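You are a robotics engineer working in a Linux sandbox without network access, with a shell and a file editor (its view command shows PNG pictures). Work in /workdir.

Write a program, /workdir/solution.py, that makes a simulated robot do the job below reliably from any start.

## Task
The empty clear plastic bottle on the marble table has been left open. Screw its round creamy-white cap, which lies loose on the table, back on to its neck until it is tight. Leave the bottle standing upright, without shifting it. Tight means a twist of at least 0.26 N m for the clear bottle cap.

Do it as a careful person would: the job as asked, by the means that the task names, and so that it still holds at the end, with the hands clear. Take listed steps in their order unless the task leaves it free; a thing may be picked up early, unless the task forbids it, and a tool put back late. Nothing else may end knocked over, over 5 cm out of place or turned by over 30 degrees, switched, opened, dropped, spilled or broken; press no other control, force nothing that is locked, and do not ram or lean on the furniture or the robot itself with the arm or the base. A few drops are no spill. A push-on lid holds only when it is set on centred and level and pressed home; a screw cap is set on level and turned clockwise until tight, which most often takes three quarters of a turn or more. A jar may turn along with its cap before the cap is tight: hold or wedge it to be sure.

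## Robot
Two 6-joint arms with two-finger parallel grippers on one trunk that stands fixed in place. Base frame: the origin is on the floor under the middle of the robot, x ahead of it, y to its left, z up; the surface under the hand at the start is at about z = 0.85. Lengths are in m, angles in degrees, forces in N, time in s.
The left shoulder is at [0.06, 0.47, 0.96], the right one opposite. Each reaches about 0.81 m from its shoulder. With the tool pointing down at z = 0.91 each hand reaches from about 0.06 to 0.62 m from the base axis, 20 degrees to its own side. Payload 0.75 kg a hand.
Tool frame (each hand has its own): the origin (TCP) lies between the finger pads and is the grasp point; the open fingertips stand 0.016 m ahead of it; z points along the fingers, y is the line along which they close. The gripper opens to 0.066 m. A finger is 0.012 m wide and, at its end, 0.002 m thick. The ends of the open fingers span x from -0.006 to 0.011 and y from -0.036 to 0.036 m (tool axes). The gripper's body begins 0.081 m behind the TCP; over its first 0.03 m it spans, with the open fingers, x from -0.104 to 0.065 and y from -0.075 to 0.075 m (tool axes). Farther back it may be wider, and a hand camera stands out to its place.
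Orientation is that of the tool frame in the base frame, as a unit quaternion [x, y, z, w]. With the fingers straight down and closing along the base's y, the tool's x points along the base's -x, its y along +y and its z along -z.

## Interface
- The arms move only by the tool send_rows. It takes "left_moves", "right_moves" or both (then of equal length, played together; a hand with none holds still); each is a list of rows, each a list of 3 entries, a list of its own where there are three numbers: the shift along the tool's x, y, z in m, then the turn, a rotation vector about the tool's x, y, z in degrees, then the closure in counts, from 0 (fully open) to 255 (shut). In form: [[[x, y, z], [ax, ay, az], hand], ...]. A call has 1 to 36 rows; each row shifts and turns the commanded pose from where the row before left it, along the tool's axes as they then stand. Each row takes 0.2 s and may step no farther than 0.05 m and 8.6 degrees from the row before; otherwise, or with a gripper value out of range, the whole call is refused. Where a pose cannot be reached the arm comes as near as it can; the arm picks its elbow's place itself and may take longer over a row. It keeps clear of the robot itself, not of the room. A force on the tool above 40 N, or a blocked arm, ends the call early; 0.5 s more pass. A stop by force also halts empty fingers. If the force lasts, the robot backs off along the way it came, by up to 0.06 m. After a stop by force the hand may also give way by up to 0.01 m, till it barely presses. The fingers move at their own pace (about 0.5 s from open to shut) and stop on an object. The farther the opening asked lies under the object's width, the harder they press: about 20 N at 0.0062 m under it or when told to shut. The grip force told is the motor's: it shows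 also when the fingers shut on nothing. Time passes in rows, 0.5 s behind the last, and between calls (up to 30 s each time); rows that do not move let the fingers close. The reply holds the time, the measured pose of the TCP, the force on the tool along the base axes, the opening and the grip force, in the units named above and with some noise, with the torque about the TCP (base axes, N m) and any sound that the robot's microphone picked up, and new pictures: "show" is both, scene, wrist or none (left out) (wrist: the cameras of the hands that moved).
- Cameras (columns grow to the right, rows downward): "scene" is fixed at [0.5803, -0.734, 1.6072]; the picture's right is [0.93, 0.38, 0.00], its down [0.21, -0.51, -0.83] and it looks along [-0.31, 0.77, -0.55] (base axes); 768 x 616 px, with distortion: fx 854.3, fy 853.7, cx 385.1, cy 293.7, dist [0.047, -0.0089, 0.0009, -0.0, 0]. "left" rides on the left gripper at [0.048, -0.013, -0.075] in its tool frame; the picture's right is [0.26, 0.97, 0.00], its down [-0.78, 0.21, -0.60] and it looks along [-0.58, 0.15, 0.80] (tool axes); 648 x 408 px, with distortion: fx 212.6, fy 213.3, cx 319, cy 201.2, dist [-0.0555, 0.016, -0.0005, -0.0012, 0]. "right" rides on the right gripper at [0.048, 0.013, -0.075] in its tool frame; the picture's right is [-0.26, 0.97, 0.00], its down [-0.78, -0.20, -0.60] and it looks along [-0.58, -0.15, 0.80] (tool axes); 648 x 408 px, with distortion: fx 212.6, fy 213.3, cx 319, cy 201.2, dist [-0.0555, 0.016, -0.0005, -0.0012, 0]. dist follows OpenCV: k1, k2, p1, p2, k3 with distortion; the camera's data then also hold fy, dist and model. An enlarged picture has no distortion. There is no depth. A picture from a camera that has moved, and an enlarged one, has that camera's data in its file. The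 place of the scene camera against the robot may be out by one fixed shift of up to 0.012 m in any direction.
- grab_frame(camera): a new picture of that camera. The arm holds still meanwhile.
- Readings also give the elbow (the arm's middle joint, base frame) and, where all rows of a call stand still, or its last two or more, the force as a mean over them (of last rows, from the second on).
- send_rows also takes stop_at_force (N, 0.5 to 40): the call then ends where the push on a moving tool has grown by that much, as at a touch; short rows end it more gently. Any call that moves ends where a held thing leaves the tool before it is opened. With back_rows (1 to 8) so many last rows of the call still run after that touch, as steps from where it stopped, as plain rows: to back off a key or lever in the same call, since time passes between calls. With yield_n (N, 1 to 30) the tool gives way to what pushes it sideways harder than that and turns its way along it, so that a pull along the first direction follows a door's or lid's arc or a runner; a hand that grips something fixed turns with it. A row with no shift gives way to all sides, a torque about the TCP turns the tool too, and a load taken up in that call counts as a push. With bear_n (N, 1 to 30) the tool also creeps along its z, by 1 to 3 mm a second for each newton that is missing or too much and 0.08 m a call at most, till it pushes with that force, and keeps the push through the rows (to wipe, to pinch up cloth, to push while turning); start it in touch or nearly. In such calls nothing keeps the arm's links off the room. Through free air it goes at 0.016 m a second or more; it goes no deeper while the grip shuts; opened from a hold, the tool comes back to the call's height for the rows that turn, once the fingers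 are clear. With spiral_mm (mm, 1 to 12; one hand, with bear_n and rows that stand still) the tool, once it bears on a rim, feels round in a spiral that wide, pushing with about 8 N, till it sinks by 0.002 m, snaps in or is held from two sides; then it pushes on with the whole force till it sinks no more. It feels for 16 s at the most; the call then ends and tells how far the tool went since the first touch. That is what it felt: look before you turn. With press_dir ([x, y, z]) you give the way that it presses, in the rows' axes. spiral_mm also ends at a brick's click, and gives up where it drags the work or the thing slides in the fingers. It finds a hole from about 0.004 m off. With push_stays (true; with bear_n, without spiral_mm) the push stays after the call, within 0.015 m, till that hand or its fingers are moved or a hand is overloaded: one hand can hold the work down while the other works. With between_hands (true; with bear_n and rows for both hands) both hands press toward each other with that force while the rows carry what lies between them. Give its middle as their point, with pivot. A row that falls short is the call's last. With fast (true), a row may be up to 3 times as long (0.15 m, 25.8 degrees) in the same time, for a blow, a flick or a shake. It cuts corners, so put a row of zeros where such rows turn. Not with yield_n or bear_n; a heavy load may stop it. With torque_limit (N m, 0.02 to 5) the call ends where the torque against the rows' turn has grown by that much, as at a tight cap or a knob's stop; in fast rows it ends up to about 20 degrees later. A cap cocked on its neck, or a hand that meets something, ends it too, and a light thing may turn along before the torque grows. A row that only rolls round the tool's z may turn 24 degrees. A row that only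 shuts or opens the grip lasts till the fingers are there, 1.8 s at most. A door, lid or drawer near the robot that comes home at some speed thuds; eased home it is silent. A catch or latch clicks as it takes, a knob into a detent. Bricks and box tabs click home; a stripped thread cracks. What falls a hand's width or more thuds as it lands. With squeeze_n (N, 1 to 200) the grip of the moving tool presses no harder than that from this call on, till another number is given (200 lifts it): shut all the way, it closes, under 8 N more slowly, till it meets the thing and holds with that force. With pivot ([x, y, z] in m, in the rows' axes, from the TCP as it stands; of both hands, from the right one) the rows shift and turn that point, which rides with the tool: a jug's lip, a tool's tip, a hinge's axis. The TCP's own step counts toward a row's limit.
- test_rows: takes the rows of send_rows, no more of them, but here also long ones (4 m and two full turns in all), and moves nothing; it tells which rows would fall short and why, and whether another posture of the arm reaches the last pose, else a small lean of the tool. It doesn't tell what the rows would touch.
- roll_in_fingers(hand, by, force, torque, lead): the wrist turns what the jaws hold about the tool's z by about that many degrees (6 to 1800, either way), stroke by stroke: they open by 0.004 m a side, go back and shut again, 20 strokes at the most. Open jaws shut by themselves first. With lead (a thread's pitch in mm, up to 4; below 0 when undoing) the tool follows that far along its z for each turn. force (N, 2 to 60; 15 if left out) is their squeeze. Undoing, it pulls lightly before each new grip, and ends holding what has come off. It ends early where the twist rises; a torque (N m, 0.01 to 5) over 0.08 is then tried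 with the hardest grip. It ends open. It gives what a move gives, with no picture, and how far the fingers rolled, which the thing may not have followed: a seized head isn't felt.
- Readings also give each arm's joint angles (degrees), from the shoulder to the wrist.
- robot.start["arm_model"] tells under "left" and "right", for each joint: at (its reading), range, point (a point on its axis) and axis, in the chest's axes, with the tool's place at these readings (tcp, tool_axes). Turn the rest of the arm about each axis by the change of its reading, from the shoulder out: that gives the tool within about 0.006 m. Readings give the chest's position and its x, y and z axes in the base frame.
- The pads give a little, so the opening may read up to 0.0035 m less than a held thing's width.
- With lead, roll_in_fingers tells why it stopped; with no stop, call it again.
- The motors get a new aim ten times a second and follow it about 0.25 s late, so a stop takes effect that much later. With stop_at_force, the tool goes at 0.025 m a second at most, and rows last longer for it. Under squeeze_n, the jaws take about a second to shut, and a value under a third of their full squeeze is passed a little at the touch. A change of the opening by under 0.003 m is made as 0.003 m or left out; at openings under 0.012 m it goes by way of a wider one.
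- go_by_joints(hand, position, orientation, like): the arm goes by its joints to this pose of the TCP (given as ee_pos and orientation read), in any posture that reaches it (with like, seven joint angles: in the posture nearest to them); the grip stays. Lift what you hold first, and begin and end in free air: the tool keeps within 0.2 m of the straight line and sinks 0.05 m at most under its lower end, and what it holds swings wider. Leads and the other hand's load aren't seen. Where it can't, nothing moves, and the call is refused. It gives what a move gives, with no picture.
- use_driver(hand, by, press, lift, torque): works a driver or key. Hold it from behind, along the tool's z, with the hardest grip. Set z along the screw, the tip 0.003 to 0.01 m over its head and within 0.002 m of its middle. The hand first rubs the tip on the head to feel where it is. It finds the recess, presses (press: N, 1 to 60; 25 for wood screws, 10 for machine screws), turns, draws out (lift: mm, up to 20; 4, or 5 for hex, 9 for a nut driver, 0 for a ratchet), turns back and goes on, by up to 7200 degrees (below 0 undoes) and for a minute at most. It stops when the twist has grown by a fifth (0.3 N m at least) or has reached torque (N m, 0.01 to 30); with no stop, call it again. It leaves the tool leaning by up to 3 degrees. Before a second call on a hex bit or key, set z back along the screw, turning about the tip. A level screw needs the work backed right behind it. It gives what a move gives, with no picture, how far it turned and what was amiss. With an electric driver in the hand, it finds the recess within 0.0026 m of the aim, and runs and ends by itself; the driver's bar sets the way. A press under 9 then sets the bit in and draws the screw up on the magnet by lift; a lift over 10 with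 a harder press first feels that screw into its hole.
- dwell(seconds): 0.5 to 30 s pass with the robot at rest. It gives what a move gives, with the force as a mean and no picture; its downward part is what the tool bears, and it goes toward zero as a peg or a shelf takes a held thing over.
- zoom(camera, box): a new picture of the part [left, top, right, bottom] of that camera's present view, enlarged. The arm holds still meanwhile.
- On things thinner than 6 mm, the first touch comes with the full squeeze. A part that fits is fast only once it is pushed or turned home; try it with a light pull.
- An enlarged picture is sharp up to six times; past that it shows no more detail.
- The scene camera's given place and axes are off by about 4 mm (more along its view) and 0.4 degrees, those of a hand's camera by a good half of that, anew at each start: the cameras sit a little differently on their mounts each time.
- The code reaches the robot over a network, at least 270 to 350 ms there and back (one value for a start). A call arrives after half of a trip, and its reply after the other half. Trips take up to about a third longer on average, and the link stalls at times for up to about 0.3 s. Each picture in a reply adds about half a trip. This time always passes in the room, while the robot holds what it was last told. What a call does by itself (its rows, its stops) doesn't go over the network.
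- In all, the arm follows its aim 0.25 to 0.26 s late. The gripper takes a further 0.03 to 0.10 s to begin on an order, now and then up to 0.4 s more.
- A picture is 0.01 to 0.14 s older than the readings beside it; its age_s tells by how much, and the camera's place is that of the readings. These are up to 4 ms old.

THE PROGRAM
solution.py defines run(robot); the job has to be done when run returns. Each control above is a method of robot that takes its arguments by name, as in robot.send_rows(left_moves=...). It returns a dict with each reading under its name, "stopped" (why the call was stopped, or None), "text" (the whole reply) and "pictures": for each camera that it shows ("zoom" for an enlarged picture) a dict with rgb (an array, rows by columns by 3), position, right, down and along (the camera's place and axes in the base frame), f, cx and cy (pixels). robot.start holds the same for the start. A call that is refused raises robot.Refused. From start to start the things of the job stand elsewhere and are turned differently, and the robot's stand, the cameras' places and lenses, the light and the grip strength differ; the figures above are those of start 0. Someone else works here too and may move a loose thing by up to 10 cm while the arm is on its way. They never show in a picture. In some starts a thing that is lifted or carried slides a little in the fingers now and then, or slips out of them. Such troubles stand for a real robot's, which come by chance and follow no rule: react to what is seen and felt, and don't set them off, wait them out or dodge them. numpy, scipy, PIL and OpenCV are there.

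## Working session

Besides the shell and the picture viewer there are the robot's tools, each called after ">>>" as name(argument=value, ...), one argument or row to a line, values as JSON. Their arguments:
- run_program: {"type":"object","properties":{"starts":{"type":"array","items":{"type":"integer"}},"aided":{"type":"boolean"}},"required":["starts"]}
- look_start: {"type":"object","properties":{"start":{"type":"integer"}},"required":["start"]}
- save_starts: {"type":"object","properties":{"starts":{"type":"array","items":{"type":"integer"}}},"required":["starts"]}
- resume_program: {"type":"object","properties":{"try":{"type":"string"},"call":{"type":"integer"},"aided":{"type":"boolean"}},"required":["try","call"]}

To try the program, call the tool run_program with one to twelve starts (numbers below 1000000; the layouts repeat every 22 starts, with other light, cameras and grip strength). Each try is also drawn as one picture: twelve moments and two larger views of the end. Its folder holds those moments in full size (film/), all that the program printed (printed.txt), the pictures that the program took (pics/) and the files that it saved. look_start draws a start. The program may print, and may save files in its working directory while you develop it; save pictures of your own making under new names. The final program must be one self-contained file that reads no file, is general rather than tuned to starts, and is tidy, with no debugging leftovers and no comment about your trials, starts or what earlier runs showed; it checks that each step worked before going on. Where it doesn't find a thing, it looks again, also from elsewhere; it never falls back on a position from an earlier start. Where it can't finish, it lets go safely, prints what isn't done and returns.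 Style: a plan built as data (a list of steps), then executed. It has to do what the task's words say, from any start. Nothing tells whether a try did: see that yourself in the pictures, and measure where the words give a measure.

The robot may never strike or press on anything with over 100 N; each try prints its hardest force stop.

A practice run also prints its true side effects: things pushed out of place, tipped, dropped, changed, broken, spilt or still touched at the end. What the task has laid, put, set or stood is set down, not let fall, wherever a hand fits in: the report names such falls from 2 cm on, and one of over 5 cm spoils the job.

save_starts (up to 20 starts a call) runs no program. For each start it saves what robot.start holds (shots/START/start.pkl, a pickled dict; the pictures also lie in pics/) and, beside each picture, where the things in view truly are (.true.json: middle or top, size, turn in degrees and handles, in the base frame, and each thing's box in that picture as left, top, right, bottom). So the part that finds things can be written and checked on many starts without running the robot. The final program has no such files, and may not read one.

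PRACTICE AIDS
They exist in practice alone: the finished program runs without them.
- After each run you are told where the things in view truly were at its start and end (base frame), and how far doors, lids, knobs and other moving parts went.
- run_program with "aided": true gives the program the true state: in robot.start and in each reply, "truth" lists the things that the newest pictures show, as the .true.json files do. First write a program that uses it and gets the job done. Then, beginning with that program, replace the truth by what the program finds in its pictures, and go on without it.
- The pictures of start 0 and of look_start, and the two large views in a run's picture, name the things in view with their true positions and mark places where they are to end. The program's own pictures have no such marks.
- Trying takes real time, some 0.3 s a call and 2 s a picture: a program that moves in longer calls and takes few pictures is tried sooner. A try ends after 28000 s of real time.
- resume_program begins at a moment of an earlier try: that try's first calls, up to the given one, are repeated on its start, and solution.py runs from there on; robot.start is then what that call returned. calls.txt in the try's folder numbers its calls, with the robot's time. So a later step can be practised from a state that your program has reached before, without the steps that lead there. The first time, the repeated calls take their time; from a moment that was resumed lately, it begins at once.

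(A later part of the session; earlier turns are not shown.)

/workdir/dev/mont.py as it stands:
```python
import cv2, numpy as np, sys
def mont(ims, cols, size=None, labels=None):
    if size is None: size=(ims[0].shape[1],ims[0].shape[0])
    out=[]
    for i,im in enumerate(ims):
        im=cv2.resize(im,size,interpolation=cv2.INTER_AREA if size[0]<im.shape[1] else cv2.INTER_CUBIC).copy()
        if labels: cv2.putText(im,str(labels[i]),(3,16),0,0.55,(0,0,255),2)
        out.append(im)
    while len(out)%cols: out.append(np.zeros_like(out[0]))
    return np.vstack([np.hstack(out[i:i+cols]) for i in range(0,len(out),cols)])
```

>>> run_program(
  starts=[154,155,156,157,158,159,160,161,162,163,164],
)

```text
start 154: the program ran to its end; ended at 279 s after 205 calls; force stops 0; side effects: none; picture: runs/077_start154/film.png
truly, at the start (base frame, m): clear bottle middle [0.27, 0.092, 0.906], turned -170.0 degrees; clear bottle cap middle [0.47, 0.06, 0.858], turned -90.0 degrees; scale tare button middle [0.544, 0.115, 0.869], slid to -0.0 (shut 0.0, open 0.002); clean paper cup middle [0.55, 0.35, 0.892], turned -80.0 degrees; steel plate middle [0.583, -0.153, 0.864], turned -90.0 degrees; steel plate middle [0.583, -0.152, 0.86], turned -90.0 degrees; scale middle [0.63, 0.17, 0.859], turned -90.0 degrees; clean paper cup middle [0.54, 0.445, 0.892], turned -125.0 degrees; mint-stained paper cup middle [0.545, -0.316, 0.892], turned -90.0 degrees; short stirring stick middle [0.55, -0.319, 0.896], turned -3.0 degrees
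truly, at the end (base frame, m): clear bottle middle [0.274, 0.094, 0.906], turned -170.0 degrees; clear bottle cap middle [0.274, 0.094, 0.957], turned -13.0 degrees; short stirring stick middle [0.55, -0.319, 0.896], turned -3.0 degrees; mint-stained paper cup middle [0.545, -0.316, 0.892], turned -90.0 degrees; clean paper cup middle [0.55, 0.35, 0.892], turned -80.0 degrees; clean paper cup middle [0.54, 0.445, 0.892], turned -125.0 degrees; scale tare button middle [0.544, 0.115, 0.869], slid to -0.0 (shut 0.0, open 0.002); steel plate middle [0.583, -0.153, 0.864], turned -90.0 degrees; steel plate middle [0.583, -0.152, 0.86], turned -90.0 degrees
truly, parts that move: scale tare button slides from 0 (shut) to 2 (open) mm: -0 at the start, -0 to -0 on the way, -0 at the end
The cap is tight on the upright bottle.

start 155: the program ran to its end; ended at 282 s after 205 calls; force stops 0; side effects: none; picture: runs/077_start155/film.png
truly, at the start (base frame, m): clear bottle middle [0.268, -0.018, 0.906], turned -8.0 degrees; clear bottle cap middle [0.47, -0.04, 0.858], turned -90.0 degrees; steel plate middle [0.583, -0.253, 0.864], turned -90.0 degrees; steel plate middle [0.583, -0.252, 0.86], turned -90.0 degrees; scale tare button middle [0.544, 0.015, 0.869], slid to -0.0 (shut 0.0, open 0.002); short stirring stick middle [0.55, -0.419, 0.896], turned -3.0 degrees; mint-stained paper cup middle [0.545, -0.416, 0.892], turned -90.0 degrees; clean paper cup middle [0.55, 0.25, 0.892], turned -80.0 degrees; clean paper cup middle [0.54, 0.345, 0.892], turned -125.0 degrees; purple-stained paper cup middle [0.643, -0.383, 0.892], turned -90.0 degrees
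truly, at the end (base frame, m): clear bottle middle [0.294, -0.117, 0.906], turned -3.0 degrees; clear bottle cap middle [0.294, -0.117, 0.957], turned 13.0 degrees; clean paper cup middle [0.54, 0.345, 0.892], turned -125.0 degrees; clean paper cup middle [0.55, 0.25, 0.892], turned -80.0 degrees; short stirring stick middle [0.55, -0.419, 0.896], turned -3.0 degrees; mint-stained paper cup middle [0.545, -0.416, 0.892], turned -90.0 degrees; clean paper cup middle [0.55, 0.44, 0.892], turned -40.0 degrees; steel plate middle [0.583, -0.253, 0.864], turned -90.0 degrees; steel plate middle [0.583, -0.252, 0.86], turned -90.0 degrees
truly, parts that move: scale tare button slides from 0 (shut) to 2 (open) mm: -0 at the start, -0 to -0 on the way, -0 at the end
Could not look the bottle over: the bottle is not where it was.
The cap is tight on the upright bottle.

start 156: the program ran to its end; ended at 300 s after 222 calls; force stops 0; side effects: none; picture: runs/077_start156/film.png
truly, at the start (base frame, m): clear bottle middle [0.288, -0.084, 0.906], turned -102.0 degrees; clear bottle cap middle [0.47, 0.06, 0.858], turned -90.0 degrees; scale tare button middle [0.544, 0.115, 0.869], slid to -0.0 (shut 0.0, open 0.002); short stirring stick middle [0.55, -0.319, 0.896], turned -3.0 degrees; mint-stained paper cup middle [0.545, -0.316, 0.892], turned -90.0 degrees; steel plate middle [0.583, -0.153, 0.864], turned -90.0 degrees; steel plate middle [0.583, -0.152, 0.86], turned -90.0 degrees; purple-stained paper cup middle [0.643, -0.283, 0.892], turned -90.0 degrees; scale middle [0.63, 0.17, 0.859], turned -90.0 degrees; orange-stained paper cup middle [0.637, -0.356, 0.892], turned -90.0 degrees; clean paper cup middle [0.55, 0.35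, 0.892], turned -80.0 degrees
truly, at the end (base frame, m): clear bottle middle [0.304, -0.173, 0.906], turned -108.0 degrees; clear bottle cap middle [0.304, -0.173, 0.957], turned -9.0 degrees; clean paper cup middle [0.55, 0.35, 0.892], turned -80.0 degrees; short stirring stick middle [0.55, -0.319, 0.896], turned -3.0 degrees; mint-stained paper cup middle [0.545, -0.316, 0.892], turned -90.0 degrees; clean paper cup middle [0.54, 0.445, 0.892], turned -125.0 degrees; scale tare button middle [0.544, 0.115, 0.869], slid to -0.0 (shut 0.0, open 0.002)
truly, parts that move: scale tare button slides from 0 (shut) to 2 (open) mm: -0 at the start, -0 to -0 on the way, -0 at the end
Could not choose the hands: the bottle is not where it was.
The cap is tight on the upright bottle.

start 157: the program ran to its end; ended at 279 s after 207 calls; force stops 0; side effects: none; picture: runs/077_start157/film.png
truly, at the start (base frame, m): clear bottle middle [0.425, -0.131, 0.906], turned 148.0 degrees; clear bottle cap middle [0.52, -0.04, 0.858], turned -90.0 degrees; scale tare button middle [0.594, 0.015, 0.869], slid to -0.0 (shut 0.0, open 0.002); clean paper cup middle [0.6, 0.25, 0.892], turned -80.0 degrees
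truly, at the end (base frame, m): clear bottle middle [0.393, -0.078, 0.906], turned 152.0 degrees; clear bottle cap middle [0.393, -0.078, 0.957], turned 11.0 degrees; clean paper cup middle [0.59, 0.345, 0.892], turned -125.0 degrees; clean paper cup middle [0.6, 0.25, 0.892], turned -80.0 degrees
truly, parts that move: scale tare button slides from 0 (shut) to 2 (open) mm: -0 at the start, -0 to -0 on the way, -0 at the end
Could not look the bottle over: the bottle is not where it was.
The cap is tight on the upright bottle.

start 158: the program ran to its end; ended at 258 s after 187 calls; force stops 0; side effects: none; picture: runs/077_start158/film.png
truly, at the start (base frame, m): clear bottle middle [0.365, 0.073, 0.906], turned 77.0 degrees; clear bottle cap middle [0.47, 0.06, 0.858], turned -90.0 degrees; scale tare button middle [0.544, 0.115, 0.869], slid to -0.0 (shut 0.0, open 0.002); steel plate middle [0.583, -0.153, 0.864], turned -90.0 degrees; steel plate middle [0.583, -0.152, 0.86], turned -90.0 degrees; clean paper cup middle [0.55, 0.35, 0.892], turned -80.0 degrees; mint-stained paper cup middle [0.544, -0.316, 0.892], turned -90.0 degrees; short stirring stick middle [0.55, -0.319, 0.896], turned -3.0 degrees; clean paper cup middle [0.54, 0.445, 0.892], turned -125.0 degrees; scale middle [0.63, 0.17, 0.859], turned -90.0 degrees
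truly, at the end (base frame, m): clear bottle middle [0.369, 0.074, 0.906], turned 77.0 degrees; clear bottle cap middle [0.369, 0.074, 0.957], turned -5.0 degrees; mint-stained paper cup middle [0.544, -0.316, 0.892], turned -90.0 degrees; clean paper cup middle [0.55, 0.35, 0.892], turned -80.0 degrees; clean paper cup middle [0.54, 0.445, 0.892], turned -125.0 degrees; scale tare button middle [0.544, 0.115, 0.869], slid to -0.0 (shut 0.0, open 0.002); steel plate middle [0.583, -0.153, 0.864], turned -90.0 degrees; steel plate middle [0.583, -0.152, 0.86], turned -90.0 degrees
truly, parts that move: scale tare button slides from 0 (shut) to 2 (open) mm: -0 at the start, -0 to -0 on the way, -0 at the end
The cap is tight on the upright bottle.

start 159: the program ran to its end; ended at 256 s after 171 calls; force stops 0; side effects: none; picture: runs/077_start159/film.png
truly, at the start (base frame, m): clear bottle middle [0.354, -0.072, 0.906], turned 2.0 degrees; clear bottle cap middle [0.47, -0.04, 0.858], turned -90.0 degrees; scale tare button middle [0.544, 0.015, 0.869], slid to -0.0 (shut 0.0, open 0.002); steel plate middle [0.583, -0.253, 0.864], turned -90.0 degrees; steel plate middle [0.583, -0.252, 0.86], turned -90.0 degrees; clean paper cup middle [0.55, 0.25, 0.892], turned -80.0 degrees; short stirring stick middle [0.55, -0.419, 0.896], turned -3.0 degrees; mint-stained paper cup middle [0.545, -0.416, 0.892], turned -90.0 degrees; scale middle [0.63, 0.07, 0.859], turned -90.0 degrees; clean paper cup middle [0.54, 0.345, 0.892], turned -125.0 degrees; purple-stained paper cup middle [0.643, -0.383, 0.892], turned -90.0 degrees
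truly, at the end (base frame, m): clear bottle middle [0.357, -0.072, 0.906], turned 2.0 degrees; clear bottle cap middle [0.357, -0.072, 0.957], turned -10.0 degrees; clean paper cup middle [0.54, 0.345, 0.892], turned -125.0 degrees; clean paper cup middle [0.55, 0.25, 0.892], turned -80.0 degrees; short stirring stick middle [0.55, -0.419, 0.896], turned -3.0 degrees; mint-stained paper cup middle [0.545, -0.416, 0.892], turned -90.0 degrees; clean paper cup middle [0.55, 0.44, 0.892], turned -40.0 degrees; steel plate middle [0.583, -0.253, 0.864], turned -90.0 degrees; steel plate middle [0.583, -0.252, 0.86], turned -90.0 degrees
truly, parts that move: scale tare button slides from 0 (shut) to 2 (open) mm: -0 at the start, -0 to -0 on the way, -0 at the end
The cap is tight on the upright bottle.

start 160: the program ran to its end; ended at 523 s after 316 calls; force stops 0; side effects: none; picture: runs/077_start160/film.png
truly, at the start (base frame, m): clear bottle middle [0.372, 0.06, 0.906], turned -43.0 degrees; clear bottle cap middle [0.52, 0.01, 0.858], turned -90.0 degrees; scale tare button middle [0.594, 0.065, 0.869], slid to -0.0 (shut 0.0, open 0.002); clean paper cup middle [0.6, 0.3, 0.892], turned -80.0 degrees; clean paper cup middle [0.59, 0.395, 0.892], turned -125.0 degrees; scale middle [0.68, 0.12, 0.859], turned -90.0 degrees; steel plate middle [0.633, -0.203, 0.864], turned -90.0 degrees; steel plate middle [0.633, -0.202, 0.86], turned -90.0 degrees
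truly, at the end (base frame, m): clear bottle middle [0.453, 0.068, 0.906], turned -41.0 degrees; clean paper cup middle [0.6, 0.3, 0.892], turned -80.0 degrees; short stirring stick middle [0.6, -0.369, 0.896], turned -3.0 degrees; clean paper cup middle [0.59, 0.395, 0.892], turned -125.0 degrees; mint-stained paper cup middle [0.595, -0.366, 0.892], turned -90.0 degrees
truly, parts that move: scale tare button slides from 0 (shut) to 2 (open) mm: -0 at the start, -0 to -0 on the way, -0 at the end
Could not measure the neck: the bottle is not where it was.
Could not pick up the cap: the right hand cannot get at the cap.
Could not pick up the cap: the right hand cannot get at the cap.
Could not pick up the cap: the right hand cannot get at the cap.
Could not pick up the cap: the right hand cannot get at the cap.
Could not pick up the cap: the right hand cannot get at the cap.
Not done: pick up the cap, carry the cap to the bottle, hold the bottle, set the cap on the neck, screw the cap tight, let go, check the result, withdraw the hands.

start 161: the program ran to its end; ended at 274 s after 202 calls; force stops 0; side effects: none; picture: runs/077_start161/film.png
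truly, at the start (base frame, m): clear bottle middle [0.313, -0.14, 0.906], turned -13.0 degrees; clear bottle cap middle [0.52, -0.04, 0.858], turned -90.0 degrees; short stirring stick middle [0.6, -0.419, 0.896], turned -3.0 degrees; mint-stained paper cup middle [0.594, -0.416, 0.892], turned -90.0 degrees; scale tare button middle [0.594, 0.015, 0.869], slid to -0.0 (shut 0.0, open 0.002); steel plate middle [0.633, -0.253, 0.864], turned -90.0 degrees; steel plate middle [0.633, -0.252, 0.86], turned -90.0 degrees; purple-stained paper cup middle [0.693, -0.383, 0.892], turned -90.0 degrees; clean paper cup middle [0.6, 0.25, 0.892], turned -80.0 degrees; orange-stained paper cup middle [0.687, -0.456, 0.892], turned -90.0 degrees; marbled stirring stick middle [0.741, -0.424, 0.906], turned 157.0 degrees; scale middle [0.68, 0.07, 0.859], turned -90.0 degrees; cream-stained stirring stick middle [0.709, -0.515, 0.903], turned 179.0 degrees
truly, at the end (base frame, m): clear bottle middle [0.371, -0.191, 0.906], turned -15.0 degrees; clear bottle cap middle [0.371, -0.191, 0.957], turned -14.0 degrees; clean paper cup middle [0.59, 0.345, 0.892], turned -125.0 degrees; clean paper cup middle [0.6, 0.25, 0.892], turned -80.0 degrees; short stirring stick middle [0.6, -0.419, 0.896], turned -3.0 degrees; mint-stained paper cup middle [0.594, -0.416, 0.892], turned -90.0 degrees; clean paper cup middle [0.6, 0.44, 0.892], turned -40.0 degrees
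truly, parts that move: scale tare button slides from 0 (shut) to 2 (open) mm: -0 at the start, -0 to -0 on the way, -0 at the end
Could not look the bottle over: the bottle is not where it was.
The cap is tight on the upright bottle.

start 162: the program ran to its end; ended at 228 s after 182 calls; force stops 0; side effects: none; picture: runs/077_start162/film.png
truly, at the start (base frame, m): clear bottle middle [0.251, -0.014, 0.906], turned -170.0 degrees; clear bottle cap middle [0.47, 0.01, 0.858], turned -90.0 degrees; scale tare button middle [0.544, 0.065, 0.869], slid to -0.0 (shut 0.0, open 0.002); steel plate middle [0.583, -0.203, 0.864], turned -90.0 degrees; steel plate middle [0.583, -0.202, 0.86], turned -90.0 degrees; mint-stained paper cup middle [0.545, -0.366, 0.892], turned -90.0 degrees; clean paper cup middle [0.55, 0.3, 0.892], turned -80.0 degrees; scale middle [0.63, 0.12, 0.859], turned -90.0 degrees; purple-stained paper cup middle [0.643, -0.333, 0.892], turned -90.0 degrees; clean paper cup middle [0.54, 0.395, 0.892], turned -125.0 degrees
truly, at the end (base frame, m): clear bottle middle [0.307, -0.03, 0.906], turned -169.0 degrees; clear bottle cap middle [0.308, -0.026, 0.963], turned -73.0 degrees; clean paper cup middle [0.55, 0.3, 0.892], turned -80.0 degrees; clean paper cup middle [0.54, 0.395, 0.892], turned -125.0 degrees; mint-stained paper cup middle [0.545, -0.366, 0.892], turned -90.0 degrees; clean paper cup middle [0.55, 0.49, 0.892], turned -40.0 degrees; scale tare button middle [0.544, 0.065, 0.869], slid to -0.0 (shut 0.0, open 0.002); steel plate middle [0.583, -0.203, 0.864], turned -90.0 degrees
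truly, parts that move: scale tare button slides from 0 (shut) to 2 (open) mm: -0 at the start, -0 to -0 on the way, -0 at the end
Could not measure the neck: the bottle is not where it was.
Could not screw the cap tight: the cap is not to be seen level on the upright bottle.
Could not screw the cap tight: the cap is not to be seen level on the upright bottle.
Could not screw the cap tight: the cap is not to be seen level on the upright bottle.
Could not screw the cap tight: the cap is not to be seen level on the upright bottle.
Could not screw the cap tight: the cap is not to be seen level on the upright bottle.
Not done: screw the cap tight, let go, check the result, withdraw the hands.

start 163: the program ran to its end; ended at 306 s after 210 calls; force stops 0; side effects: none; picture: runs/077_start163/film.png
truly, at the start (base frame, m): clear bottle middle [0.281, -0.053, 0.906], turned 28.0 degrees; clear bottle cap middle [0.47, 0.06, 0.858], turned -90.0 degrees; short stirring stick middle [0.55, -0.319, 0.896], turned -3.0 degrees; mint-stained paper cup middle [0.545, -0.316, 0.892], turned -90.0 degrees; steel plate middle [0.583, -0.153, 0.864], turned -90.0 degrees; steel plate middle [0.583, -0.152, 0.86], turned -90.0 degrees; scale tare button middle [0.544, 0.115, 0.869], slid to -0.0 (shut 0.0, open 0.002); purple-stained paper cup middle [0.643, -0.283, 0.892], turned -90.0 degrees; orange-stained paper cup middle [0.637, -0.356, 0.892], turned -90.0 degrees; clean paper cup middle [0.55, 0.35, 0.892], turned -80.0 degrees; scale middle [0.63, 0.17, 0.859], turned -90.0 degrees; marbled stirring stick middle [0.691, -0.324, 0.906], turned 157.0 degrees
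truly, at the end (base frame, m): clear bottle middle [0.285, -0.056, 0.906], turned 29.0 degrees; clear bottle cap middle [0.285, -0.056, 0.957], turned 21.0 degrees; clean paper cup middle [0.55, 0.35, 0.892], turned -80.0 degrees; short stirring stick middle [0.55, -0.319, 0.896], turned -3.0 degrees; mint-stained paper cup middle [0.545, -0.316, 0.892], turned -90.0 degrees; clean paper cup middle [0.54, 0.445, 0.892], turned -125.0 degrees; scale tare button middle [0.544, 0.115, 0.869], slid to -0.0 (shut 0.0, open 0.002)
truly, parts that move: scale tare button slides from 0 (shut) to 2 (open) mm: -0 at the start, -0 to -0 on the way, -0 at the end
Could not pick up the cap: the right hand was stopped on its way.
The cap is tight on the upright bottle.

start 164: the program ran to its end; ended at 276 s after 193 calls; force stops 0; side effects: none; picture: runs/077_start164/film.png
truly, at the start (base frame, m): clear bottle middle [0.357, 0.051, 0.906], turned 88.0 degrees; clear bottle cap middle [0.47, 0.01, 0.858], turned -90.0 degrees; scale tare button middle [0.544, 0.065, 0.869], slid to -0.0 (shut 0.0, open 0.002); clean paper cup middle [0.55, 0.3, 0.892], turned -80.0 degrees; steel plate middle [0.583, -0.203, 0.864], turned -90.0 degrees; steel plate middle [0.583, -0.202, 0.86], turned -90.0 degrees; clean paper cup middle [0.54, 0.395, 0.892], turned -125.0 degrees; scale middle [0.63, 0.12, 0.859], turned -90.0 degrees; mint-stained paper cup middle [0.544, -0.366, 0.892], turned -90.0 degrees
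truly, at the end (base frame, m): clear bottle middle [0.36, 0.052, 0.906], turned 87.0 degrees; clear bottle cap middle [0.36, 0.052, 0.957], turned 2.0 degrees; short stirring stick middle [0.55, -0.369, 0.896], turned -3.0 degrees; mint-stained paper cup middle [0.544, -0.366, 0.892], turned -90.0 degrees; clean paper cup middle [0.55, 0.3, 0.892], turned -80.0 degrees; clean paper cup middle [0.54, 0.395, 0.892], turned -125.0 degrees; steel plate middle [0.583, -0.203, 0.864], turned -90.0 degrees; steel plate middle [0.583, -0.202, 0.86], turned -90.0 degrees
truly, parts that move: scale tare button slides from 0 (shut) to 2 (open) mm: -0 at the start, -0 to -0 on the way, -0 at the end
The cap is tight on the upright bottle.
```

```bash
cd /workdir; grep -v settle runs/077_start162/log.txt | cut -c1-220 | tail -90
```

```text
[86] T before pick 
[87] T picked 0.0428 28.1 
[88] T lifted 
[90] fit cap right 0.68 [0.4689 0.0095 0.8654] [-0.3  3.4] 
[90] carried [0.0045 0.0003 0.0061] [-19.9067   2.4165]
[90] KEEP k6
[90] == carry the cap to the bottle 120.7
[90] travel right 0.18 [0.096 0.052 0.052]
[93] T over 
[95] fit cap right 0.7 [ 0.3103 -0.025   0.997 ] [-2.7  1.1] 
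[95] carried [0.0049 0.0005 0.0065] [-20.2655   2.8923]
[97] fit bottle view 0.43 [ 0.3075 -0.0276  0.8456] [ 0.1 -0.2] 
[97] KEEP k7
[97] == hold the bottle 128.2
[97] travel left 0 [0.1  0.09 0.1 ]
[98] by joints [ 63.5467 -20.301  154.5561  -0.005  -42.2108  -0.0426] [ 63.5937 -20.0347 154.3391   0.4031 -41.133   -0.3105] 134.4
[102] fit cap right 0.68 [ 0.3106 -0.0253  0.9941] [-2.7  1.6] 
[102] carried [0.0044 0.0008 0.0065] [-20.2759   3.0322]
[104] fit bottle view 0.43 [ 0.3066 -0.0282  0.848 ] [ 0.5 -0.1] 
[107] T before grip 
[108] T light grip 0.0547 
[110] T pressed 0.0544 [ 0.3007 -0.0286  0.9364] [-6.  11.6 14.6] 
[110] KEEP k8
[110] == set the cap on the neck 150.0
[112] fit cap right 0.65 [ 0.3109 -0.0259  0.9926] [-2.9  1.8] 
[112] carried [0.0048 0.0006 0.0063] [-20.3738   2.9305]
[114] fit bottle view 0.39 [ 0.3098 -0.0281  0.8455] [ 0.1 -1.1] 
[118] fit cap right 0.66 [ 0.3107 -0.0313  0.9618] [-2.5  1.1] 
[118] carried [0.0045 0.0008 0.0058] [-20.2204   2.984 ]
[120] fit bottle neck 0.43 [ 0.3093 -0.033   0.8463] [0.1 0.9] 
[120] T miss [0.8 0.2 3.5] piv -20  
[121] down
[123] fit cap right 0.63 [ 0.3122 -0.0308  0.9593] [-1.7  1.4] 
[123] carried [0.0046 0.0004 0.0065] [-21.629    2.2006]
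[125] fit bottle neck 0.42 [ 0.3104 -0.0326  0.8445] [-0.1  1.1] 
[125] T miss [1.7 0.1 2.8] piv -22  
[125] recentre
[129] fit cap right 0.64 [ 0.3099 -0.0314  0.9599] [-1.4  2.2] 
[129] carried [0.0042 0.0006 0.0061] [-22.2339   2.2873]
[131] fit bottle neck 0.45 [ 0.3095 -0.0336  0.8466] [0.1 1. ] 
[131] T miss [-0.1  0.7  1.3] piv -22  
[131] spiral
[132]   # send_rows stopped in row 10 (right hand): it sank and bears again, or is held from two sides; the commanded pose is now the measured one ['the right tool went since the first touch: [0.0006, -0.0004, -0.0052]']
[134] fit cap right 0.32 [ 0.3092 -0.0293  0.9584] [ 0.9 11.9] 
[135] fit cap right 0.3 [ 0.3149 -0.0229  0.9327] [-19.5 -18.6] 
[135] carried [0.0042 0.0006 0.0061] [-22.2339   2.2873]
[137] fit bottle neck 0.42 [ 0.3093 -0.0333  0.8469] [0.3 1.1] 
[137] T miss [ 1.2  3.8 -6.7] piv -22  
[137] T released 
[137] KEEP k9
[137] == screw the cap tight 174.2
[139] stroke 0 55.629893887663656 -104.37010611233634
[139] travel right 0 [0.01  0.01  0.016]
[142] fit cap right 0.36 [ 0.3133 -0.0301  0.9513] [-6.1 -0.6] 
[144] fit cap right 0.3 [ 0.3128 -0.0301  0.9518] [-3.4 -3. ] 
[144] FAILED the cap is not to be seen level on the upright bottle
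[144] T  
[144] == screw the cap tight 182.1
[146] stroke 0 55.629893887663656 -104.37010611233634
[146] travel right 0 [0.019 0.015 0.015]
[149] fit cap right 0.39 [ 0.3133 -0.0291  0.9497] [-8.1 -6.6] 
[151] fit cap right 0.37 [ 0.3135 -0.0312  0.9516] [-3.1 -1.8] 
[151] FAILED the cap is not to be seen level on the upright bottle
[151] T  
[151] == screw the cap tight 188.0
[153] stroke 0 55.629893887663656 -104.37010611233634
[153] travel right 0 [0.018 0.015 0.015]
[156] fit cap right 0.35 [ 0.3129 -0.0302  0.9508] [-8.2 -2.2] 
[158] fit cap right 0.37 [ 0.3128 -0.0301  0.9507] [-4.4 -1.7] 
[158] FAILED the cap is not to be seen level on the upright bottle
[158] T  
[158] == screw the cap tight 193.9
[160] stroke 0 55.629893887663656 -104.37010611233634
[160] travel right 0 [0.019 0.015 0.015]
[163] fit cap right 0.37 [ 0.3124 -0.0298  0.9506] [-7.1 -4.4] 
[165] fit cap right 0.29 [ 0.2966 -0.037   0.9326] [-1.  -1.8] 
[165] FAILED the cap is not to be seen level on the upright bottle
[165] T  
[165] == screw the cap tight 199.6
[167] stroke 0 55.629893887663656 -104.37010611233634
[167] travel right 0 [0.019 0.015 0.015]
[170] fit cap right 0.37 [ 0.3128 -0.0297  0.951 ] [-7.4 -4.9] 
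[172] fit cap right 0.28 [ 0.2974 -0.0366  0.942 ] [ 1.2 -6.2] 
[172] FAILED the cap is not to be seen level on the upright bottle
[172] T  
[175] T holder open [ 0.3025 -0.0304  0.9361] 0.0659 
[177] T holder up [ 0.3023 -0.0301  0.9473] [ 1.2 -3.3 -4.1] 
[179] travel right 0 [0.084 0.084 0.1  ]
[181] travel left 0 [0.1 0.1 0.1]
[182] by joints [ 46.9027 -20.3997  99.3879  -0.8614  96.8818   1.4718] [ 47.0152 -18.9907 100.1352  -0.7397  96.7155   1.3388] 227.6
```

```bash
cd /workdir; grep -v -e settle -e travel runs/077_start160/log.txt | cut -c1-200 | grep -v -e '^\[[0-9]*\] fit' -e KEEP -e fingers| head -90; echo; grep -B12 -A6 FAILED runs/077_start163/log.txt | cut -c1-220
```

```text
[0] == clear the view 0.0
[2] == find the bottle and the cap 4.4
[4] search bottle scene [0.36 0.   0.85] [(0.51, 0), (0.5, 1), (0.18, 1), (0.17, 1), (0.17, 0), (0.16, 0)]
[8] search cap scene [0.36 0.   0.85] [(0.31, 0), (0.23, 179), (0.22, 1), (0.22, 0), (0.22, 180), (0.22, 0)]
[10] search cap scene [0.56 0.   0.85] [(0.68, 1), (0.68, 1), (0.43, 179), (0.43, 179), (0.28, 1), (0.27, 1)]
[12] == choose the hands 4.4
[12] hands 49.0 left [ 0.5196 -0.0266  0.85  ] [0. 0. 1.]
[12] == look the bottle over 4.4
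[15] search bottle left [0.3733 0.021  0.85  ] [(0.61, 2), (0.3, 4), (0.07, 6)]
[19] == measure the neck 17.1
[22] FAILED the bottle is not where it was
[22] T  
[22] == clear the view 24.3
[25] == find the bottle and the cap 34.3
[27] search bottle scene [0.3712 0.066  0.85  ] [(0.49, 1), (0.49, 1), (0.19, 1), (0.18, 0), (0.15, 1), (0.15, 1)]
[31] search cap scene [ 0.5196 -0.0266  0.85  ] [(0.74, 0), (0.46, 179), (0.45, 180), (0.29, 1), (0.26, 180), (0.25, 1)]
[33] == choose the hands 34.3
[33] hands 108.03449743037615 right [ 0.5196 -0.0266  0.85  ] [0. 0. 1.]
[33] == look the bottle over 34.3
[36] search bottle right [0.4535 0.0289 0.85  ] [(0.49, 1), (0.33, 4), (0.19, 1)]
[40] == measure the neck 49.5
[46] neck [ 0.4547  0.0649  0.8537 -0.002  -0.    ] [-1.3219 -0.875  -0.0022] [-1.435  -1.3153 -0.0064]
[46] == line up the holding hand 59.4
[47] by joints [ 45.7462 -19.8779 152.1164   0.0136 -40.1854  -0.0507] [ 45.4985 -18.6253 152.0885  -0.7423 -39.7819   0.4543] 64.6
[49] view 1.4 [-0.0407  0.0196  0.2875]
[54] view 1.33 [ 0.0086 -0.028   0.2839]
[63] view 1.49 [-0.0212  0.0075  0.2584]
[69] view 1.35 [-0.0849 -0.0054  0.222 ]
[77] by joints [ 46.3619 -17.2814  96.6107  -0.176  101.3263   5.8911] [ 46.3678 -17.3603  97.5185  -0.0107 100.9196   5.469 ] 121.6
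[77] == pick up the cap 121.6
[80] search cap right [ 0.5196 -0.0266  0.85  ] [(0.79, 2), (0.48, 176), (0.35, 6), (0.29, 8), (0.21, 176), (0.2, 178)]
[81] grasp None 45
[81] FAILED the right hand cannot get at the cap
[81] T  
[81] == clear the view 124.2
[84] == find the bottle and the cap 132.1
[86] search bottle scene [0.4516 0.0652 0.85  ] [(0.5, 1), (0.49, 1), (0.49, 1), (0.22, 1), (0.22, 1), (0.21, 1)]
[90] search cap scene [0.5262 0.0038 0.85  ] [(0.71, 0), (0.45, 179), (0.28, 0), (0.26, 180), (0.24, 179), (0.24, 0)]
[92] == choose the hands 132.1
[92] hands 108.45085226505894 right [ 0.5191 -0.0264  0.85  ] [0. 0. 1.]
[92] == look the bottle over 132.1
[95] search bottle right [0.4535 0.0289 0.85  ] [(0.51, 1), (0.32, 5), (0.21, 1)]
[99] == measure the neck 148.2
[105] neck [ 0.4547  0.0652  0.8536 -0.0003  0.0002] [-1.2533 -0.8989  0.0016] [-1.3302 -1.255  -0.0017]
[105] == line up the holding hand 158.0
[106] by joints [ 45.7234 -19.8939 152.1693   0.0136 -40.2222  -0.0507] [ 45.8156 -18.5847 151.9155   0.4255 -39.3813  -0.2092] 163.1
[107] view 1.4 [-0.0412  0.0197  0.2875]
[112] view 1.31 [ 0.0086 -0.028   0.2839]
[120] view 1.49 [-0.0132 -0.0001  0.2584]
[126] view 1.35 [-0.0844 -0.0054  0.222 ]
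[134] by joints [ 46.4426 -17.2789  96.6088  -0.2833 101.3299   5.6507] [ 46.5816 -17.4373  97.4904  -0.2686 101.0223   5.5286] 218.4
[134] == pick up the cap 218.4
[137] search cap right [ 0.5191 -0.0264  0.85  ] [(0.77, 1), (0.46, 178), (0.27, 3), (0.27, 175), (0.17, 175), (0.17, 4)]
[138] grasp None 45
[138] FAILED the right hand cannot get at the cap
[138] T  
[138] == clear the view 221.1
[141] == find the bottle and the cap 229.1
[143] search bottle scene [0.452 0.066 0.85 ] [(0.5, 1), (0.49, 1), (0.21, 1), (0.21, 1), (0.2, 1), (0.2, 1)]
[147] search cap scene [0.5278 0.0045 0.85  ] [(0.68, 0), (0.44, 180), (0.29, 1), (0.26, 180), (0.25, 180), (0.23, 1)]
[149] == choose the hands 229.1
[149] hands 108.74443944358308 right [ 0.5191 -0.0264  0.85  ] [0. 0. 1.]
[149] == look the bottle over 229.1
[152] search bottle right [0.4535 0.0288 0.85  ] [(0.5, 2), (0.33, 6), (0.22, 2)]
[156] == measure the neck 244.6
[164] neck [ 0.455   0.0651  0.8534  0.0002 -0.    ] [-1.3023 -0.9785 -0.0001] [-1.379  -1.313  -0.0032]
[164] == line up the holding hand 257.3
[165] by joints [ 45.7056 -19.8122 152.1419   0.0135 -40.2765  -0.0507] [ 45.6688 -18.6682 151.9946  -0.0789 -39.3879  -0.0169] 262.5
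[166] view 1.4 [-0.0423  0.0174  0.2869]
[171] view 1.33 [ 0.0085 -0.028   0.2839]
[179] view 1.49 [-0.013   0.0001  0.2584]
[185] view 1.34 [-0.0841 -0.005   0.222 ]
[193] by joints [ 46.4729 -17.5215  96.8227  -0.3232 100.9814   5.7012] [ 46.6571 -17.5495  97.6268  -0.3692 100.7933   5.694 ] 317.3
[193] == pick up the cap 317.3
[196] search cap right [ 0.5191 -0.0264  0.85  ] [(0.75, 1), (0.46, 176), (0.45, 177), (0.3, 4), (0.28, 7), (0.18, 176)]
[197] grasp None 45
[197] FAILED the right hand cannot get at the cap
[197] T  
[197] == clear the view 320.0
[200] == find the bottle and the cap 327.9
[202] search bottle scene [0.4519 0.066  0.85  ] [(0.49, 1), (0.49, 0), (0.49, 1), (0.21, 1), (0.2, 1), (0.2, 0)]
[206] search cap scene [0.5271 0.0039 0.85  ] [(0.68, 1), (0.44, 179), (0.44, 179), (0.29, 0), (0.27, 180), (0.25, 180)]
[208] == choose the hands 327.9
[208] hands 108.35560529397473 right [ 0.5191 -0.0265  0.85  ] [0. 0. 1.]
[208] == look the bottle over 327.9
[211] search bottle right [0.4534 0.0289 0.85  ] [(0.52, 1), (0.33, 2), (0.16, 2)]
[215] == measure the neck 343.1
[223] neck [ 0.4547  0.0653  0.8535 -0.0003  0.0003] [-1.3858 -1.0393 -0.0014] [-1.3831 -1.2349 -0.0038]
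[223] == line up the holding hand 356.0
[224] by joints [ 45.715  -19.8833 152.1868   0.0136 -40.2504  -0.0507] [ 45.823  -18.387  152.1056   0.4383 -40.0679  -0.342 ] 361.3

[59] KEEP k5
[59] == pick up the cap 86.3
[59] travel right 0 [0.051 0.045 0.1  ]
[62] search cap right [0.4706 0.0564 0.85  ] [(0.68, 1), (0.4, 174), (0.35, 177), (0.17, 172), (0.15, 6), (0.15, 5)]
[63] fit cap right 0.69 [0.4735 0.0579 0.8454] [-1.3  1.6] 
[63] grasp [27. 52. 27.] 52
[63] travel right 0 [0.1 0.1 0.1]
[67] fit cap right 0.55 [0.4724 0.0607 0.8457] [-0.8  0.6] 
[70] fit cap right 0.41 [0.4728 0.0619 0.845 ] [-0.3 -0.8] 
[71] settle right [-1.   0.9  0.3] [0.1 0.2 0.1]
[72] T before pick 
[73] T picked 0.0424 28.0 
[74] FAILED the right hand was stopped on its way
[74] T  
[74] == pick up the cap 107.4
[75] travel left 0 [0.1 0.1 0.1]
[76] travel right 0.18 [0.1 0.1 0.1]
[80] settle right [6.5 2.1 4.2] [0.2 0.7 0. ]
[81] settle right [-6.8 -1.1 -8.1] [-0.1 -0.9  0.1]
```

```bash
cd /workdir; cat src/p4.py
```

```text
# ---------------------------------------------------------------- planning

HUB = np.array([0.0, 0.0, 0.012])              # the point of the tool that goes on the cap's axis to roll it,
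PINCH = np.array([0.003, 0.0, 0.008])          # the one that goes there to carry it or to swing it round,
FINGERTIP = np.array([0.004, 0.0, 0.016])      # and the one that goes on its top to draw it along
CARRY_LEANS = range(0, 31, 3)                  # a hand that leans more hardly sees the neck
TABLE_LEANS = range(0, 49, 12)                 # a hand that leans more has its camera near the table
MEETING = np.array([0.26, 0.0, TABLE + 0.28])  # where one hand passes the cap to the other


def grasp_pose(point, tool_point, heading, lean, floor):
    """The pose with a point of the tool on a point, raised as far as keeps the fingertips over a floor."""
    axes = hand_axes(heading, lean)
    position = point - axes @ tool_point
    lowest = min(position[2] + axes[2] @ [x, 0, 0.016] for x in (-0.001, 0.011))
    return position + max(floor - lowest, 0) * UP, axes


def pinch_pose(cap, heading, lean):
    return grasp_pose(cap.at(CAP_MIDDLE), PINCH, heading, lean, floor=cap.ground()[2] + 0.006)


def screw_point(lean):
    return PINCH if lean else HUB


def screw_pose(foot, heading, lean):
    return grasp_pose(foot, screw_point(lean), heading, lean, floor=foot[2] + 0.0035)


def drag_pose(cap, bottle, grasp):
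    """The pose with the fingertips on the cap's top, on the side away from the bottle."""
    axes = hand_axes(grasp.heading, grasp.lean, grasp.roll)
    return cap.ground() + CAP_HEIGHT * UP + 0.007 * unit((cap.foot - bottle) * FLAT) - axes @ FINGERTIP, axes


def hold_pose(arm, bottle, standoff=0.0, height=HOLD_HEIGHT):
    """The pose of a level hand that is so far short of the bottle's axis."""
    heading = arm.heading(bottle)
    return bottle + height * UP - standoff * direction(heading), hand_axes(heading, 88)


def lookout(arm, bottle, lean):
    """Where a carried cap leaves the hand's camera a view of the bottle."""
    return bottle + (MOUTH + 0.03) * UP + (0.025 - 0.001 * lean) * direction(arm.heading(bottle))


def roll_range(arm):
    """The rolls that keep a hand's camera mount away from the other hand's side."""
    return (-165, -5) if arm.side == 'left' else (5, 165)


@dataclass(order=True)
class Grasp:
    cost: float
    heading: float
    lean: float
    roll: float = 0.0


@dataclass
class Move:
    """A way to bring the cap to a better place or lie: 'drag', 'carry', or 'pass' from hand to hand."""
    cost: float
    kind: str
    arm: Arm
    grasp: Grasp
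    result: Fit
    setting: Grasp = None


class Planner:
    """Finds grasps and strokes within the arms' reach that keep clear of the bottle, the clutter and each other."""

    def __init__(self, arms, bottle, clutter):
        self.arms, self.bottle, self.clutter = arms, bottle, clutter
        self.skin = cKDTree(bottle + BOTTLE_SKIN)
        self.strokes = {worker: self.stroke(worker, holder) for worker, holder in (arms, arms[::-1])}

    def stroke(self, worker, holder):
        """Lean, and first and last heading, of a stroke: a roll, or a leaning hand's swing round the neck."""
        position, axes = hold_pose(holder, self.bottle)
        if holder.posture_for(position, holder.level @ axes, margin=4) is None:
            return None
        holding = cKDTree(position + OPEN_HAND @ axes.T)
        seat, heading = self.bottle + CAP_SEAT * UP, worker.heading(self.bottle)
        away = 1 if worker.side == 'left' else -1
        swings = [(lean, *sorted((away * start, away * (start + 50)))) for lean in range(6, 50, 2) for start in (0, 10, 20)]
        for lean, first, last in [(0, *roll_range(worker)), *swings]:
            poses = [screw_pose(seat, heading - swivel, lean) for swivel in np.linspace(first, last, 9)]
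            if all(worker.reaches(at + 0.016 * UP, axes) for at, axes in poses):
                if lean == 0 or min(gap(holding, at + PALM @ axes.T) for at, axes in poses) > 0.012:
                    return lean, heading - first, heading - last
        return None

    def crowding(self, points):
        """A cost for coming near the bottle or low over clutter; infinite for touching the bottle."""
        room = gap(self.skin, points)
        low = points[points[:, 2] < TABLE + 0.07, :2]
        over_clutter = (self.clutter.query(low, distance_upper_bound=0.01)[0] < 0.01).sum()
        return np.inf if room < 0.008 else 2000 * max(0.024 - room, 0) + over_clutter / 2

    def grasp(self, arm, cap, leans):
        """The best grasp of a cap on the table, or None."""
        straight, best = arm.heading(cap.foot), None
        for plain in sorted(Grasp(lean + abs(swivel) / 8, straight + swivel, lean)
                            for swivel, lean in product(range(-160, 161, 10), leans)):
            if best and best.cost <= plain.cost:
                break
            position, axes = pinch_pose(cap, plain.heading, plain.lean)
            way_in = [position - back * axes[:, 2] for back in (0, 0.03)]
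            if all(arm.reaches(at, axes) for at in way_in):
                cost = plain.cost + self.crowding(np.vstack([at + OPEN_HAND @ axes.T for at in way_in]))
                if cost < (best.cost if best else np.inf) and arm.posture_for(position, axes) is not None:
                    best = Grasp(cost, plain.heading, plain.lean)
        return best

    def fetch(self, arm, cap):
        """The best grasp of an upright cap in which a hand can also set it on and screw it down, or None."""
        if cap.upended() or self.strokes[arm] is None:
            return None
        heading = arm.heading(self.bottle)
        leans = [lean for lean in CARRY_LEANS
                 if arm.reaches(*pinch_pose(Fit(lookout(arm, self.bottle, lean), UP), heading, lean))]
        return self.grasp(arm, cap, leans)

    def worker(self, cap):
        """The cost of the job for the hand that does it more easily, and that hand; or (inf, None)."""
        costs = [(grasp.cost + 1.5 * self.strokes[arm][0] + 10 * bool(self.strokes[arm][0]), arm)
                 for arm in self.arms if (grasp := self.fetch(arm, cap))]
        return min(costs, key=lambda pair: pair[0], default=(np.inf, None))

    def free_places(self, cap):
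        """Places on bare table, at some distance from the bottle, with the cost of the job from each."""
        places = np.array([[x, y, TABLE] for x in np.arange(0.2, 0.6, 0.02) for y in np.arange(-0.36, 0.37, 0.02)])
        room = np.minimum(self.clutter.query(places[:, :2])[0], np.linalg.norm(places - self.bottle, axis=1) - 0.06)
        chosen = []
        for place in places[np.argsort(-room)][:(room > 0.05).sum()]:
            if all(length(place - other) > 0.05 for other in chosen):
                chosen.append(place)
        costs = [self.worker(Fit(place, UP))[0] + 30 * length(place - cap.ground()) for place in chosen]
        return [(place, cost) for place, cost in zip(chosen, costs) if cost < np.inf]

    def carries(self, cap):
        """Ways to pinch the cap and set it down upright in a better place; an upended one changes hands for that."""
        places = self.free_places(cap)
        for arm, other in (self.arms, self.arms[::-1]):
            grasps = [grasp for lean in TABLE_LEANS if (grasp := self.grasp(arm, cap, [lean]))]
            for (place, worth), lean in product(places if grasps else [], TABLE_LEANS):
                setting = self.grasp(other if cap.upended() else arm, Fit(place, UP), [lean])
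                for grasp in grasps if setting else []:
                    tilt = lean if cap.upended() else lean - grasp.lean
                    if abs(tilt) < 40:
                        axis = turn(setting.heading * UP) @ turn([0, -tilt, 0]) @ UP
                        cost = grasp.cost + setting.cost / 2 + worth + 2 * abs(tilt)
                        yield Move(cost, 'pass' if cap.upended() else 'carry', arm, grasp, resting(place, axis), setting)

    def drags(self, cap):
        """Ways to draw the cap away from the bottle, with the shut fingertips on its top."""
        away = bearing(cap.foot - self.bottle)
        ends = [resting(cap.ground() + 0.06 * direction(away + swerve), cap.axis) for swerve in range(-90, 91, 15)]
        ends = [(end, min(self.worker(end)[0], 200) - 300 * length(end.foot - self.bottle))
                for end in ends if self.clutter.query(end.foot[:2])[0] > 0.035]
        for arm, swivel, lean, roll in product(self.arms, range(-60, 61, 20), range(0, 41, 5), range(-150, 151, 15)):
            grasp = Grasp(lean + abs(roll) / 20, arm.heading(cap.foot) + swivel, lean, roll)
            position, axes = drag_pose(cap, self.bottle, grasp)
            body = position + SHUT_HAND @ axes.T
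            if (arm.reaches(position + 0.02 * UP, axes) and body[:len(PALM), 2].min() > TABLE + 0.025
                    and self.crowding(body) < np.inf and arm.posture_for(position, axes, margin=25) is not None):
                for end, worth in ends:
                    way = end.foot - cap.foot
                    if arm.reaches(position + way, axes):
                        cost = 60 + grasp.cost + max(self.crowding(body + k * way) for k in (0, 0.5, 1)) + worth
                        yield Move(cost, 'drag', arm, grasp, end)

    def move(self, cap):
        """The best move of a cap that cannot be fetched as it lies, or None."""
        moves = list(self.carries(cap))
        if length(cap.ground() - self.bottle) < 0.11:
            moves += self.drags(cap)
        return min((move for move in moves if move.cost < np.inf), key=lambda move: move.cost, default=None)

    def views(self, arm, fingers, other_hand):
        """Poses of a hand, far apart, that show the bottle and, against the bare table, the other hand's fingers."""
        obstacle, towards, views = cKDTree(other_hand), (fingers.mean(0) - self.bottle) * FLAT, []
        for share, height, roll in product((0, 0.3, 0.6), (0.17, 0.2), range(-165, 166, 15)):
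            pose = position, axes = arm.pointing_at(self.bottle + height * UP + share * towards, roll=roll)
            if gap(obstacle, position + OPEN_HAND @ axes.T) > 0.025:
                eye = position + axes @ arm.camera.window.eye
                behind = eye + (fingers - eye) * (eye[2] - TABLE) / (eye[2] - fingers[:, 2:])
                contrast = np.clip(self.clutter.query(behind[:, :2])[0] / 0.02, 0.4, 1)
                seen = np.mean(contrast * arm.camera.would_see(fingers, *pose))
                seen += np.mean(arm.camera.would_see(self.bottle + BOTTLE_SKIN, *pose))
                views.append((seen - 3 * height, eye, pose))
        eyes = []
        for _ in views[:4]:
            _, eye, pose = max(views, key=lambda v: v[0] + 10 * min([0.07] + [length(v[1] - eye) for eye in eyes]))
            DBG('view', round(_, 2), eye - self.bottle)  #DBG
            eyes.append(eye)
            yield pose
```

```bash
cd /workdir; cat dev/fits.py | head -40; cat dev/an27.py; cat dev/pm.py | head -20; sed -n '/FAILED/,$p' runs/077_start163/log.txt | cut -c1-200 | head -50
```

```text
from dv import *
d=sorted(glob.glob(f'runs/{sys.argv[1]}'))[-1]; L=pickle.load(open(d+'/log.pkl','rb')); F=pickle.load(open(d+'/fits.pkl','rb'))
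sel=F[slice(*[int(a) if a else None for a in sys.argv[2].split(':')])] if len(sys.argv)>2 else F
S=int(sys.argv[3]) if len(sys.argv)>3 else 300; ims=[];lab=[]
for i,name,u,_ in sel:
    im=cv2.imdecode(pic(L,i)['jpg'],1)[...,::-1]; H,W=im.shape[:2]
    lo=np.clip(u.min(0)-25,0,[W-20,H-20]).astype(int); hi=np.clip(u.max(0)+25,lo+20,[W,H]).astype(int); im=im[lo[1]:hi[1],lo[0]:hi[0]]; k=S/max(im.shape[:2])
    im=cv2.resize(np.ascontiguousarray(im),None,fx=k,fy=k,interpolation=cv2.INTER_CUBIC)
    for p in np.clip((u-lo+.5)*k-.5,-999,9999): cv2.circle(im,(int(p[0]*16),int(p[1]*16)),12,(0,0,255),-1,cv2.LINE_AA,4)
    c=np.zeros((S+1,S+1,3),np.uint8); c[:im.shape[0],:im.shape[1]]=im; ims.append(c); lab.append(f'{i} {name}')
cv2.imwrite('view/a.png',mont(ims,min(len(ims),1800//S),None,lab))
import pickle,sys,numpy as np
from scipy.spatial.transform import Rotation as R
np.set_printoptions(precision=4,suppress=True,linewidth=230)
L=pickle.load(open(f'/workdir/runs/{sys.argv[1]}/log.pkl','rb')); side=sys.argv[2]; oth='left' if side=='right' else 'right'
for i in range(int(sys.argv[3]),int(sys.argv[4])):
    e=L[i]; s=e['state']
    if e['name']!='send_rows': continue
    kw={k:v for k,v in e['kw'].items() if not k.endswith('moves')}
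    rows=e['kw'].get(side+'_moves',[])
    sh=np.sum([r[0] for r in rows],0)*1000 if rows else 0; tu=np.sum([r[1] for r in rows],0) if rows else 0
    A=R.from_quat(s[side+'_orientation']).as_matrix(); p=np.array(s[side+'_ee_pos'])
    print(i,len(rows),np.round(sh,1),np.round(tu,1),list(kw),'G',(p+A@[0,0,.012]).round(4),'ax',np.degrees(A[:2,2]).round(1),'F',s[side+'_contact_force'],'T',s[side+'_wrist_torque'],'w',s[side+'_width'],'| F',s[oth+'_contact_force'],s[oth+'_wrist_torque'][2])
import sys,glob; sys.path.insert(0,'dev')
from mont import *
fs=sorted(glob.glob(f'runs/{sys.argv[1]}/pics/*.png'))
if len(sys.argv)>5: fs=[f for f in fs if sys.argv[5] in f]
fs=fs[slice(*[int(a) if a else None for a in sys.argv[2].split(':')])]; cols=int(sys.argv[3]); w=int(sys.argv[4]); ims=[]
for f in fs:
    im=cv2.imread(f); H,W=im.shape[:2]; k=min(w/W,w*0.635/H); im=cv2.resize(im,None,fx=k,fy=k,interpolation=cv2.INTER_AREA)
    c=np.zeros((int(w*.635)+1,w+1,3),np.uint8); c[:im.shape[0],:im.shape[1]]=im; ims.append(c)
cv2.imwrite('view/a.png',mont(ims,cols,None,[f.split('/')[-1][:-4] for f in fs]))
[74] FAILED the right hand was stopped on its way
[74] T  
[74] == pick up the cap 107.4
[75] travel left 0 [0.1 0.1 0.1]
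[76] travel right 0.18 [0.1 0.1 0.1]
[80] settle right [6.5 2.1 4.2] [0.2 0.7 0. ]
[81] settle right [-6.8 -1.1 -8.1] [-0.1 -0.9  0.1]
[82] settle right [ 0.2 -1.1 -0.9] [-0. -0. -0.]
[83] T set down 
[84] T opened 
[85] T off 
[86] travel right 0 [0.1 0.1 0.1]
[89] search cap right [0.4727 0.0618 0.845 ] [(0.68, 1), (0.38, 175), (0.25, 177), (0.21, 5), (0.2, 174), (0.14, 1)]
[90] fit cap right 0.7 [0.4783 0.0594 0.8452] [-0.7  2. ] 
[90] grasp [30.  51.7 30. ] 52
[90] travel right 0 [0.1 0.1 0.1]
[94] fit cap right 0.56 [0.4769 0.062  0.8457] [-0.5  0.5] 
[97] fit cap right 0.41 [0.4772 0.0632 0.8455] [-0.2 -0.1] 
[98] settle right [-1.   1.2 -1. ] [-0.   0.1  0.1]
[99] settle right [ 0.8 -0.2 -0.1] [-0.1  0.5  0.1]
[100] T before pick 
[101] T picked 0.042 28.1 
[102] T lifted 
[104] fit cap right 0.64 [0.4742 0.0618 0.8631] [2.6 1.4] 
[104] carried [0.0074 0.0002 0.0097] [-32.5817  -1.3584]
[104] KEEP k6
[104] == carry the cap to the bottle 150.7
[104] travel right 0.18 [0.1   0.054 0.054]
[107] T over 
[109] fit cap right 0.68 [ 0.2772 -0.0648  0.9917] [-0.5 -1.1] 
[109] carried [0.0091 0.0002 0.0102] [-31.6674  -0.2945]
[111] fit bottle view 0.32 [ 0.2878 -0.0538  0.8448] [-1.4  0.9] 
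[111] KEEP k7
[111] == hold the bottle 158.4
[111] travel left 0 [0.1 0.1 0.1]
[112] by joints [ 66.774  -17.7485 152.7447   0.003  -42.9461  -0.0539] [ 66.6096 -17.7901 152.7656  -0.3823 -42.6332   0.2761] 164.7
[114] settle left [ 3.   4.9 -0.4] [-0.3  0.2 -0. ]
[115] settle left [-0.1 -0.3 -0.7] [-0.3 -0.7  0.4]
[117] fit cap right 0.64 [ 0.2768 -0.0651  0.9887] [ 1.2 -2.1] 
[117] carried [0.0091 0.0003 0.0103] [-31.4213  -0.622 ]
[119] fit bottle view 0.31 [ 0.2839 -0.0506  0.8432] [0.1 0.1] 
[120] settle left [ 1.4 -0.7  0.6] [ 0.1 -0.  -0. ]
[121] settle left [ 0.4  0.2 -1.8] [ 0.3 -0.1 -0.2]
[121] T before grip 
[122] T light grip 0.0533 
[124] T pressed 0.0514 [ 0.2837 -0.0558  0.9333] [-4.1  8.1 14.9] 
[124] KEEP k8
[124] == set the cap on the neck 181.4
[126] fit cap right 0.61 [ 0.2773 -0.065   0.9877] [ 0.3 -1.4] 
[126] carried [0.0091 0.0002 0.0106] [-31.6189   0.5083]
```

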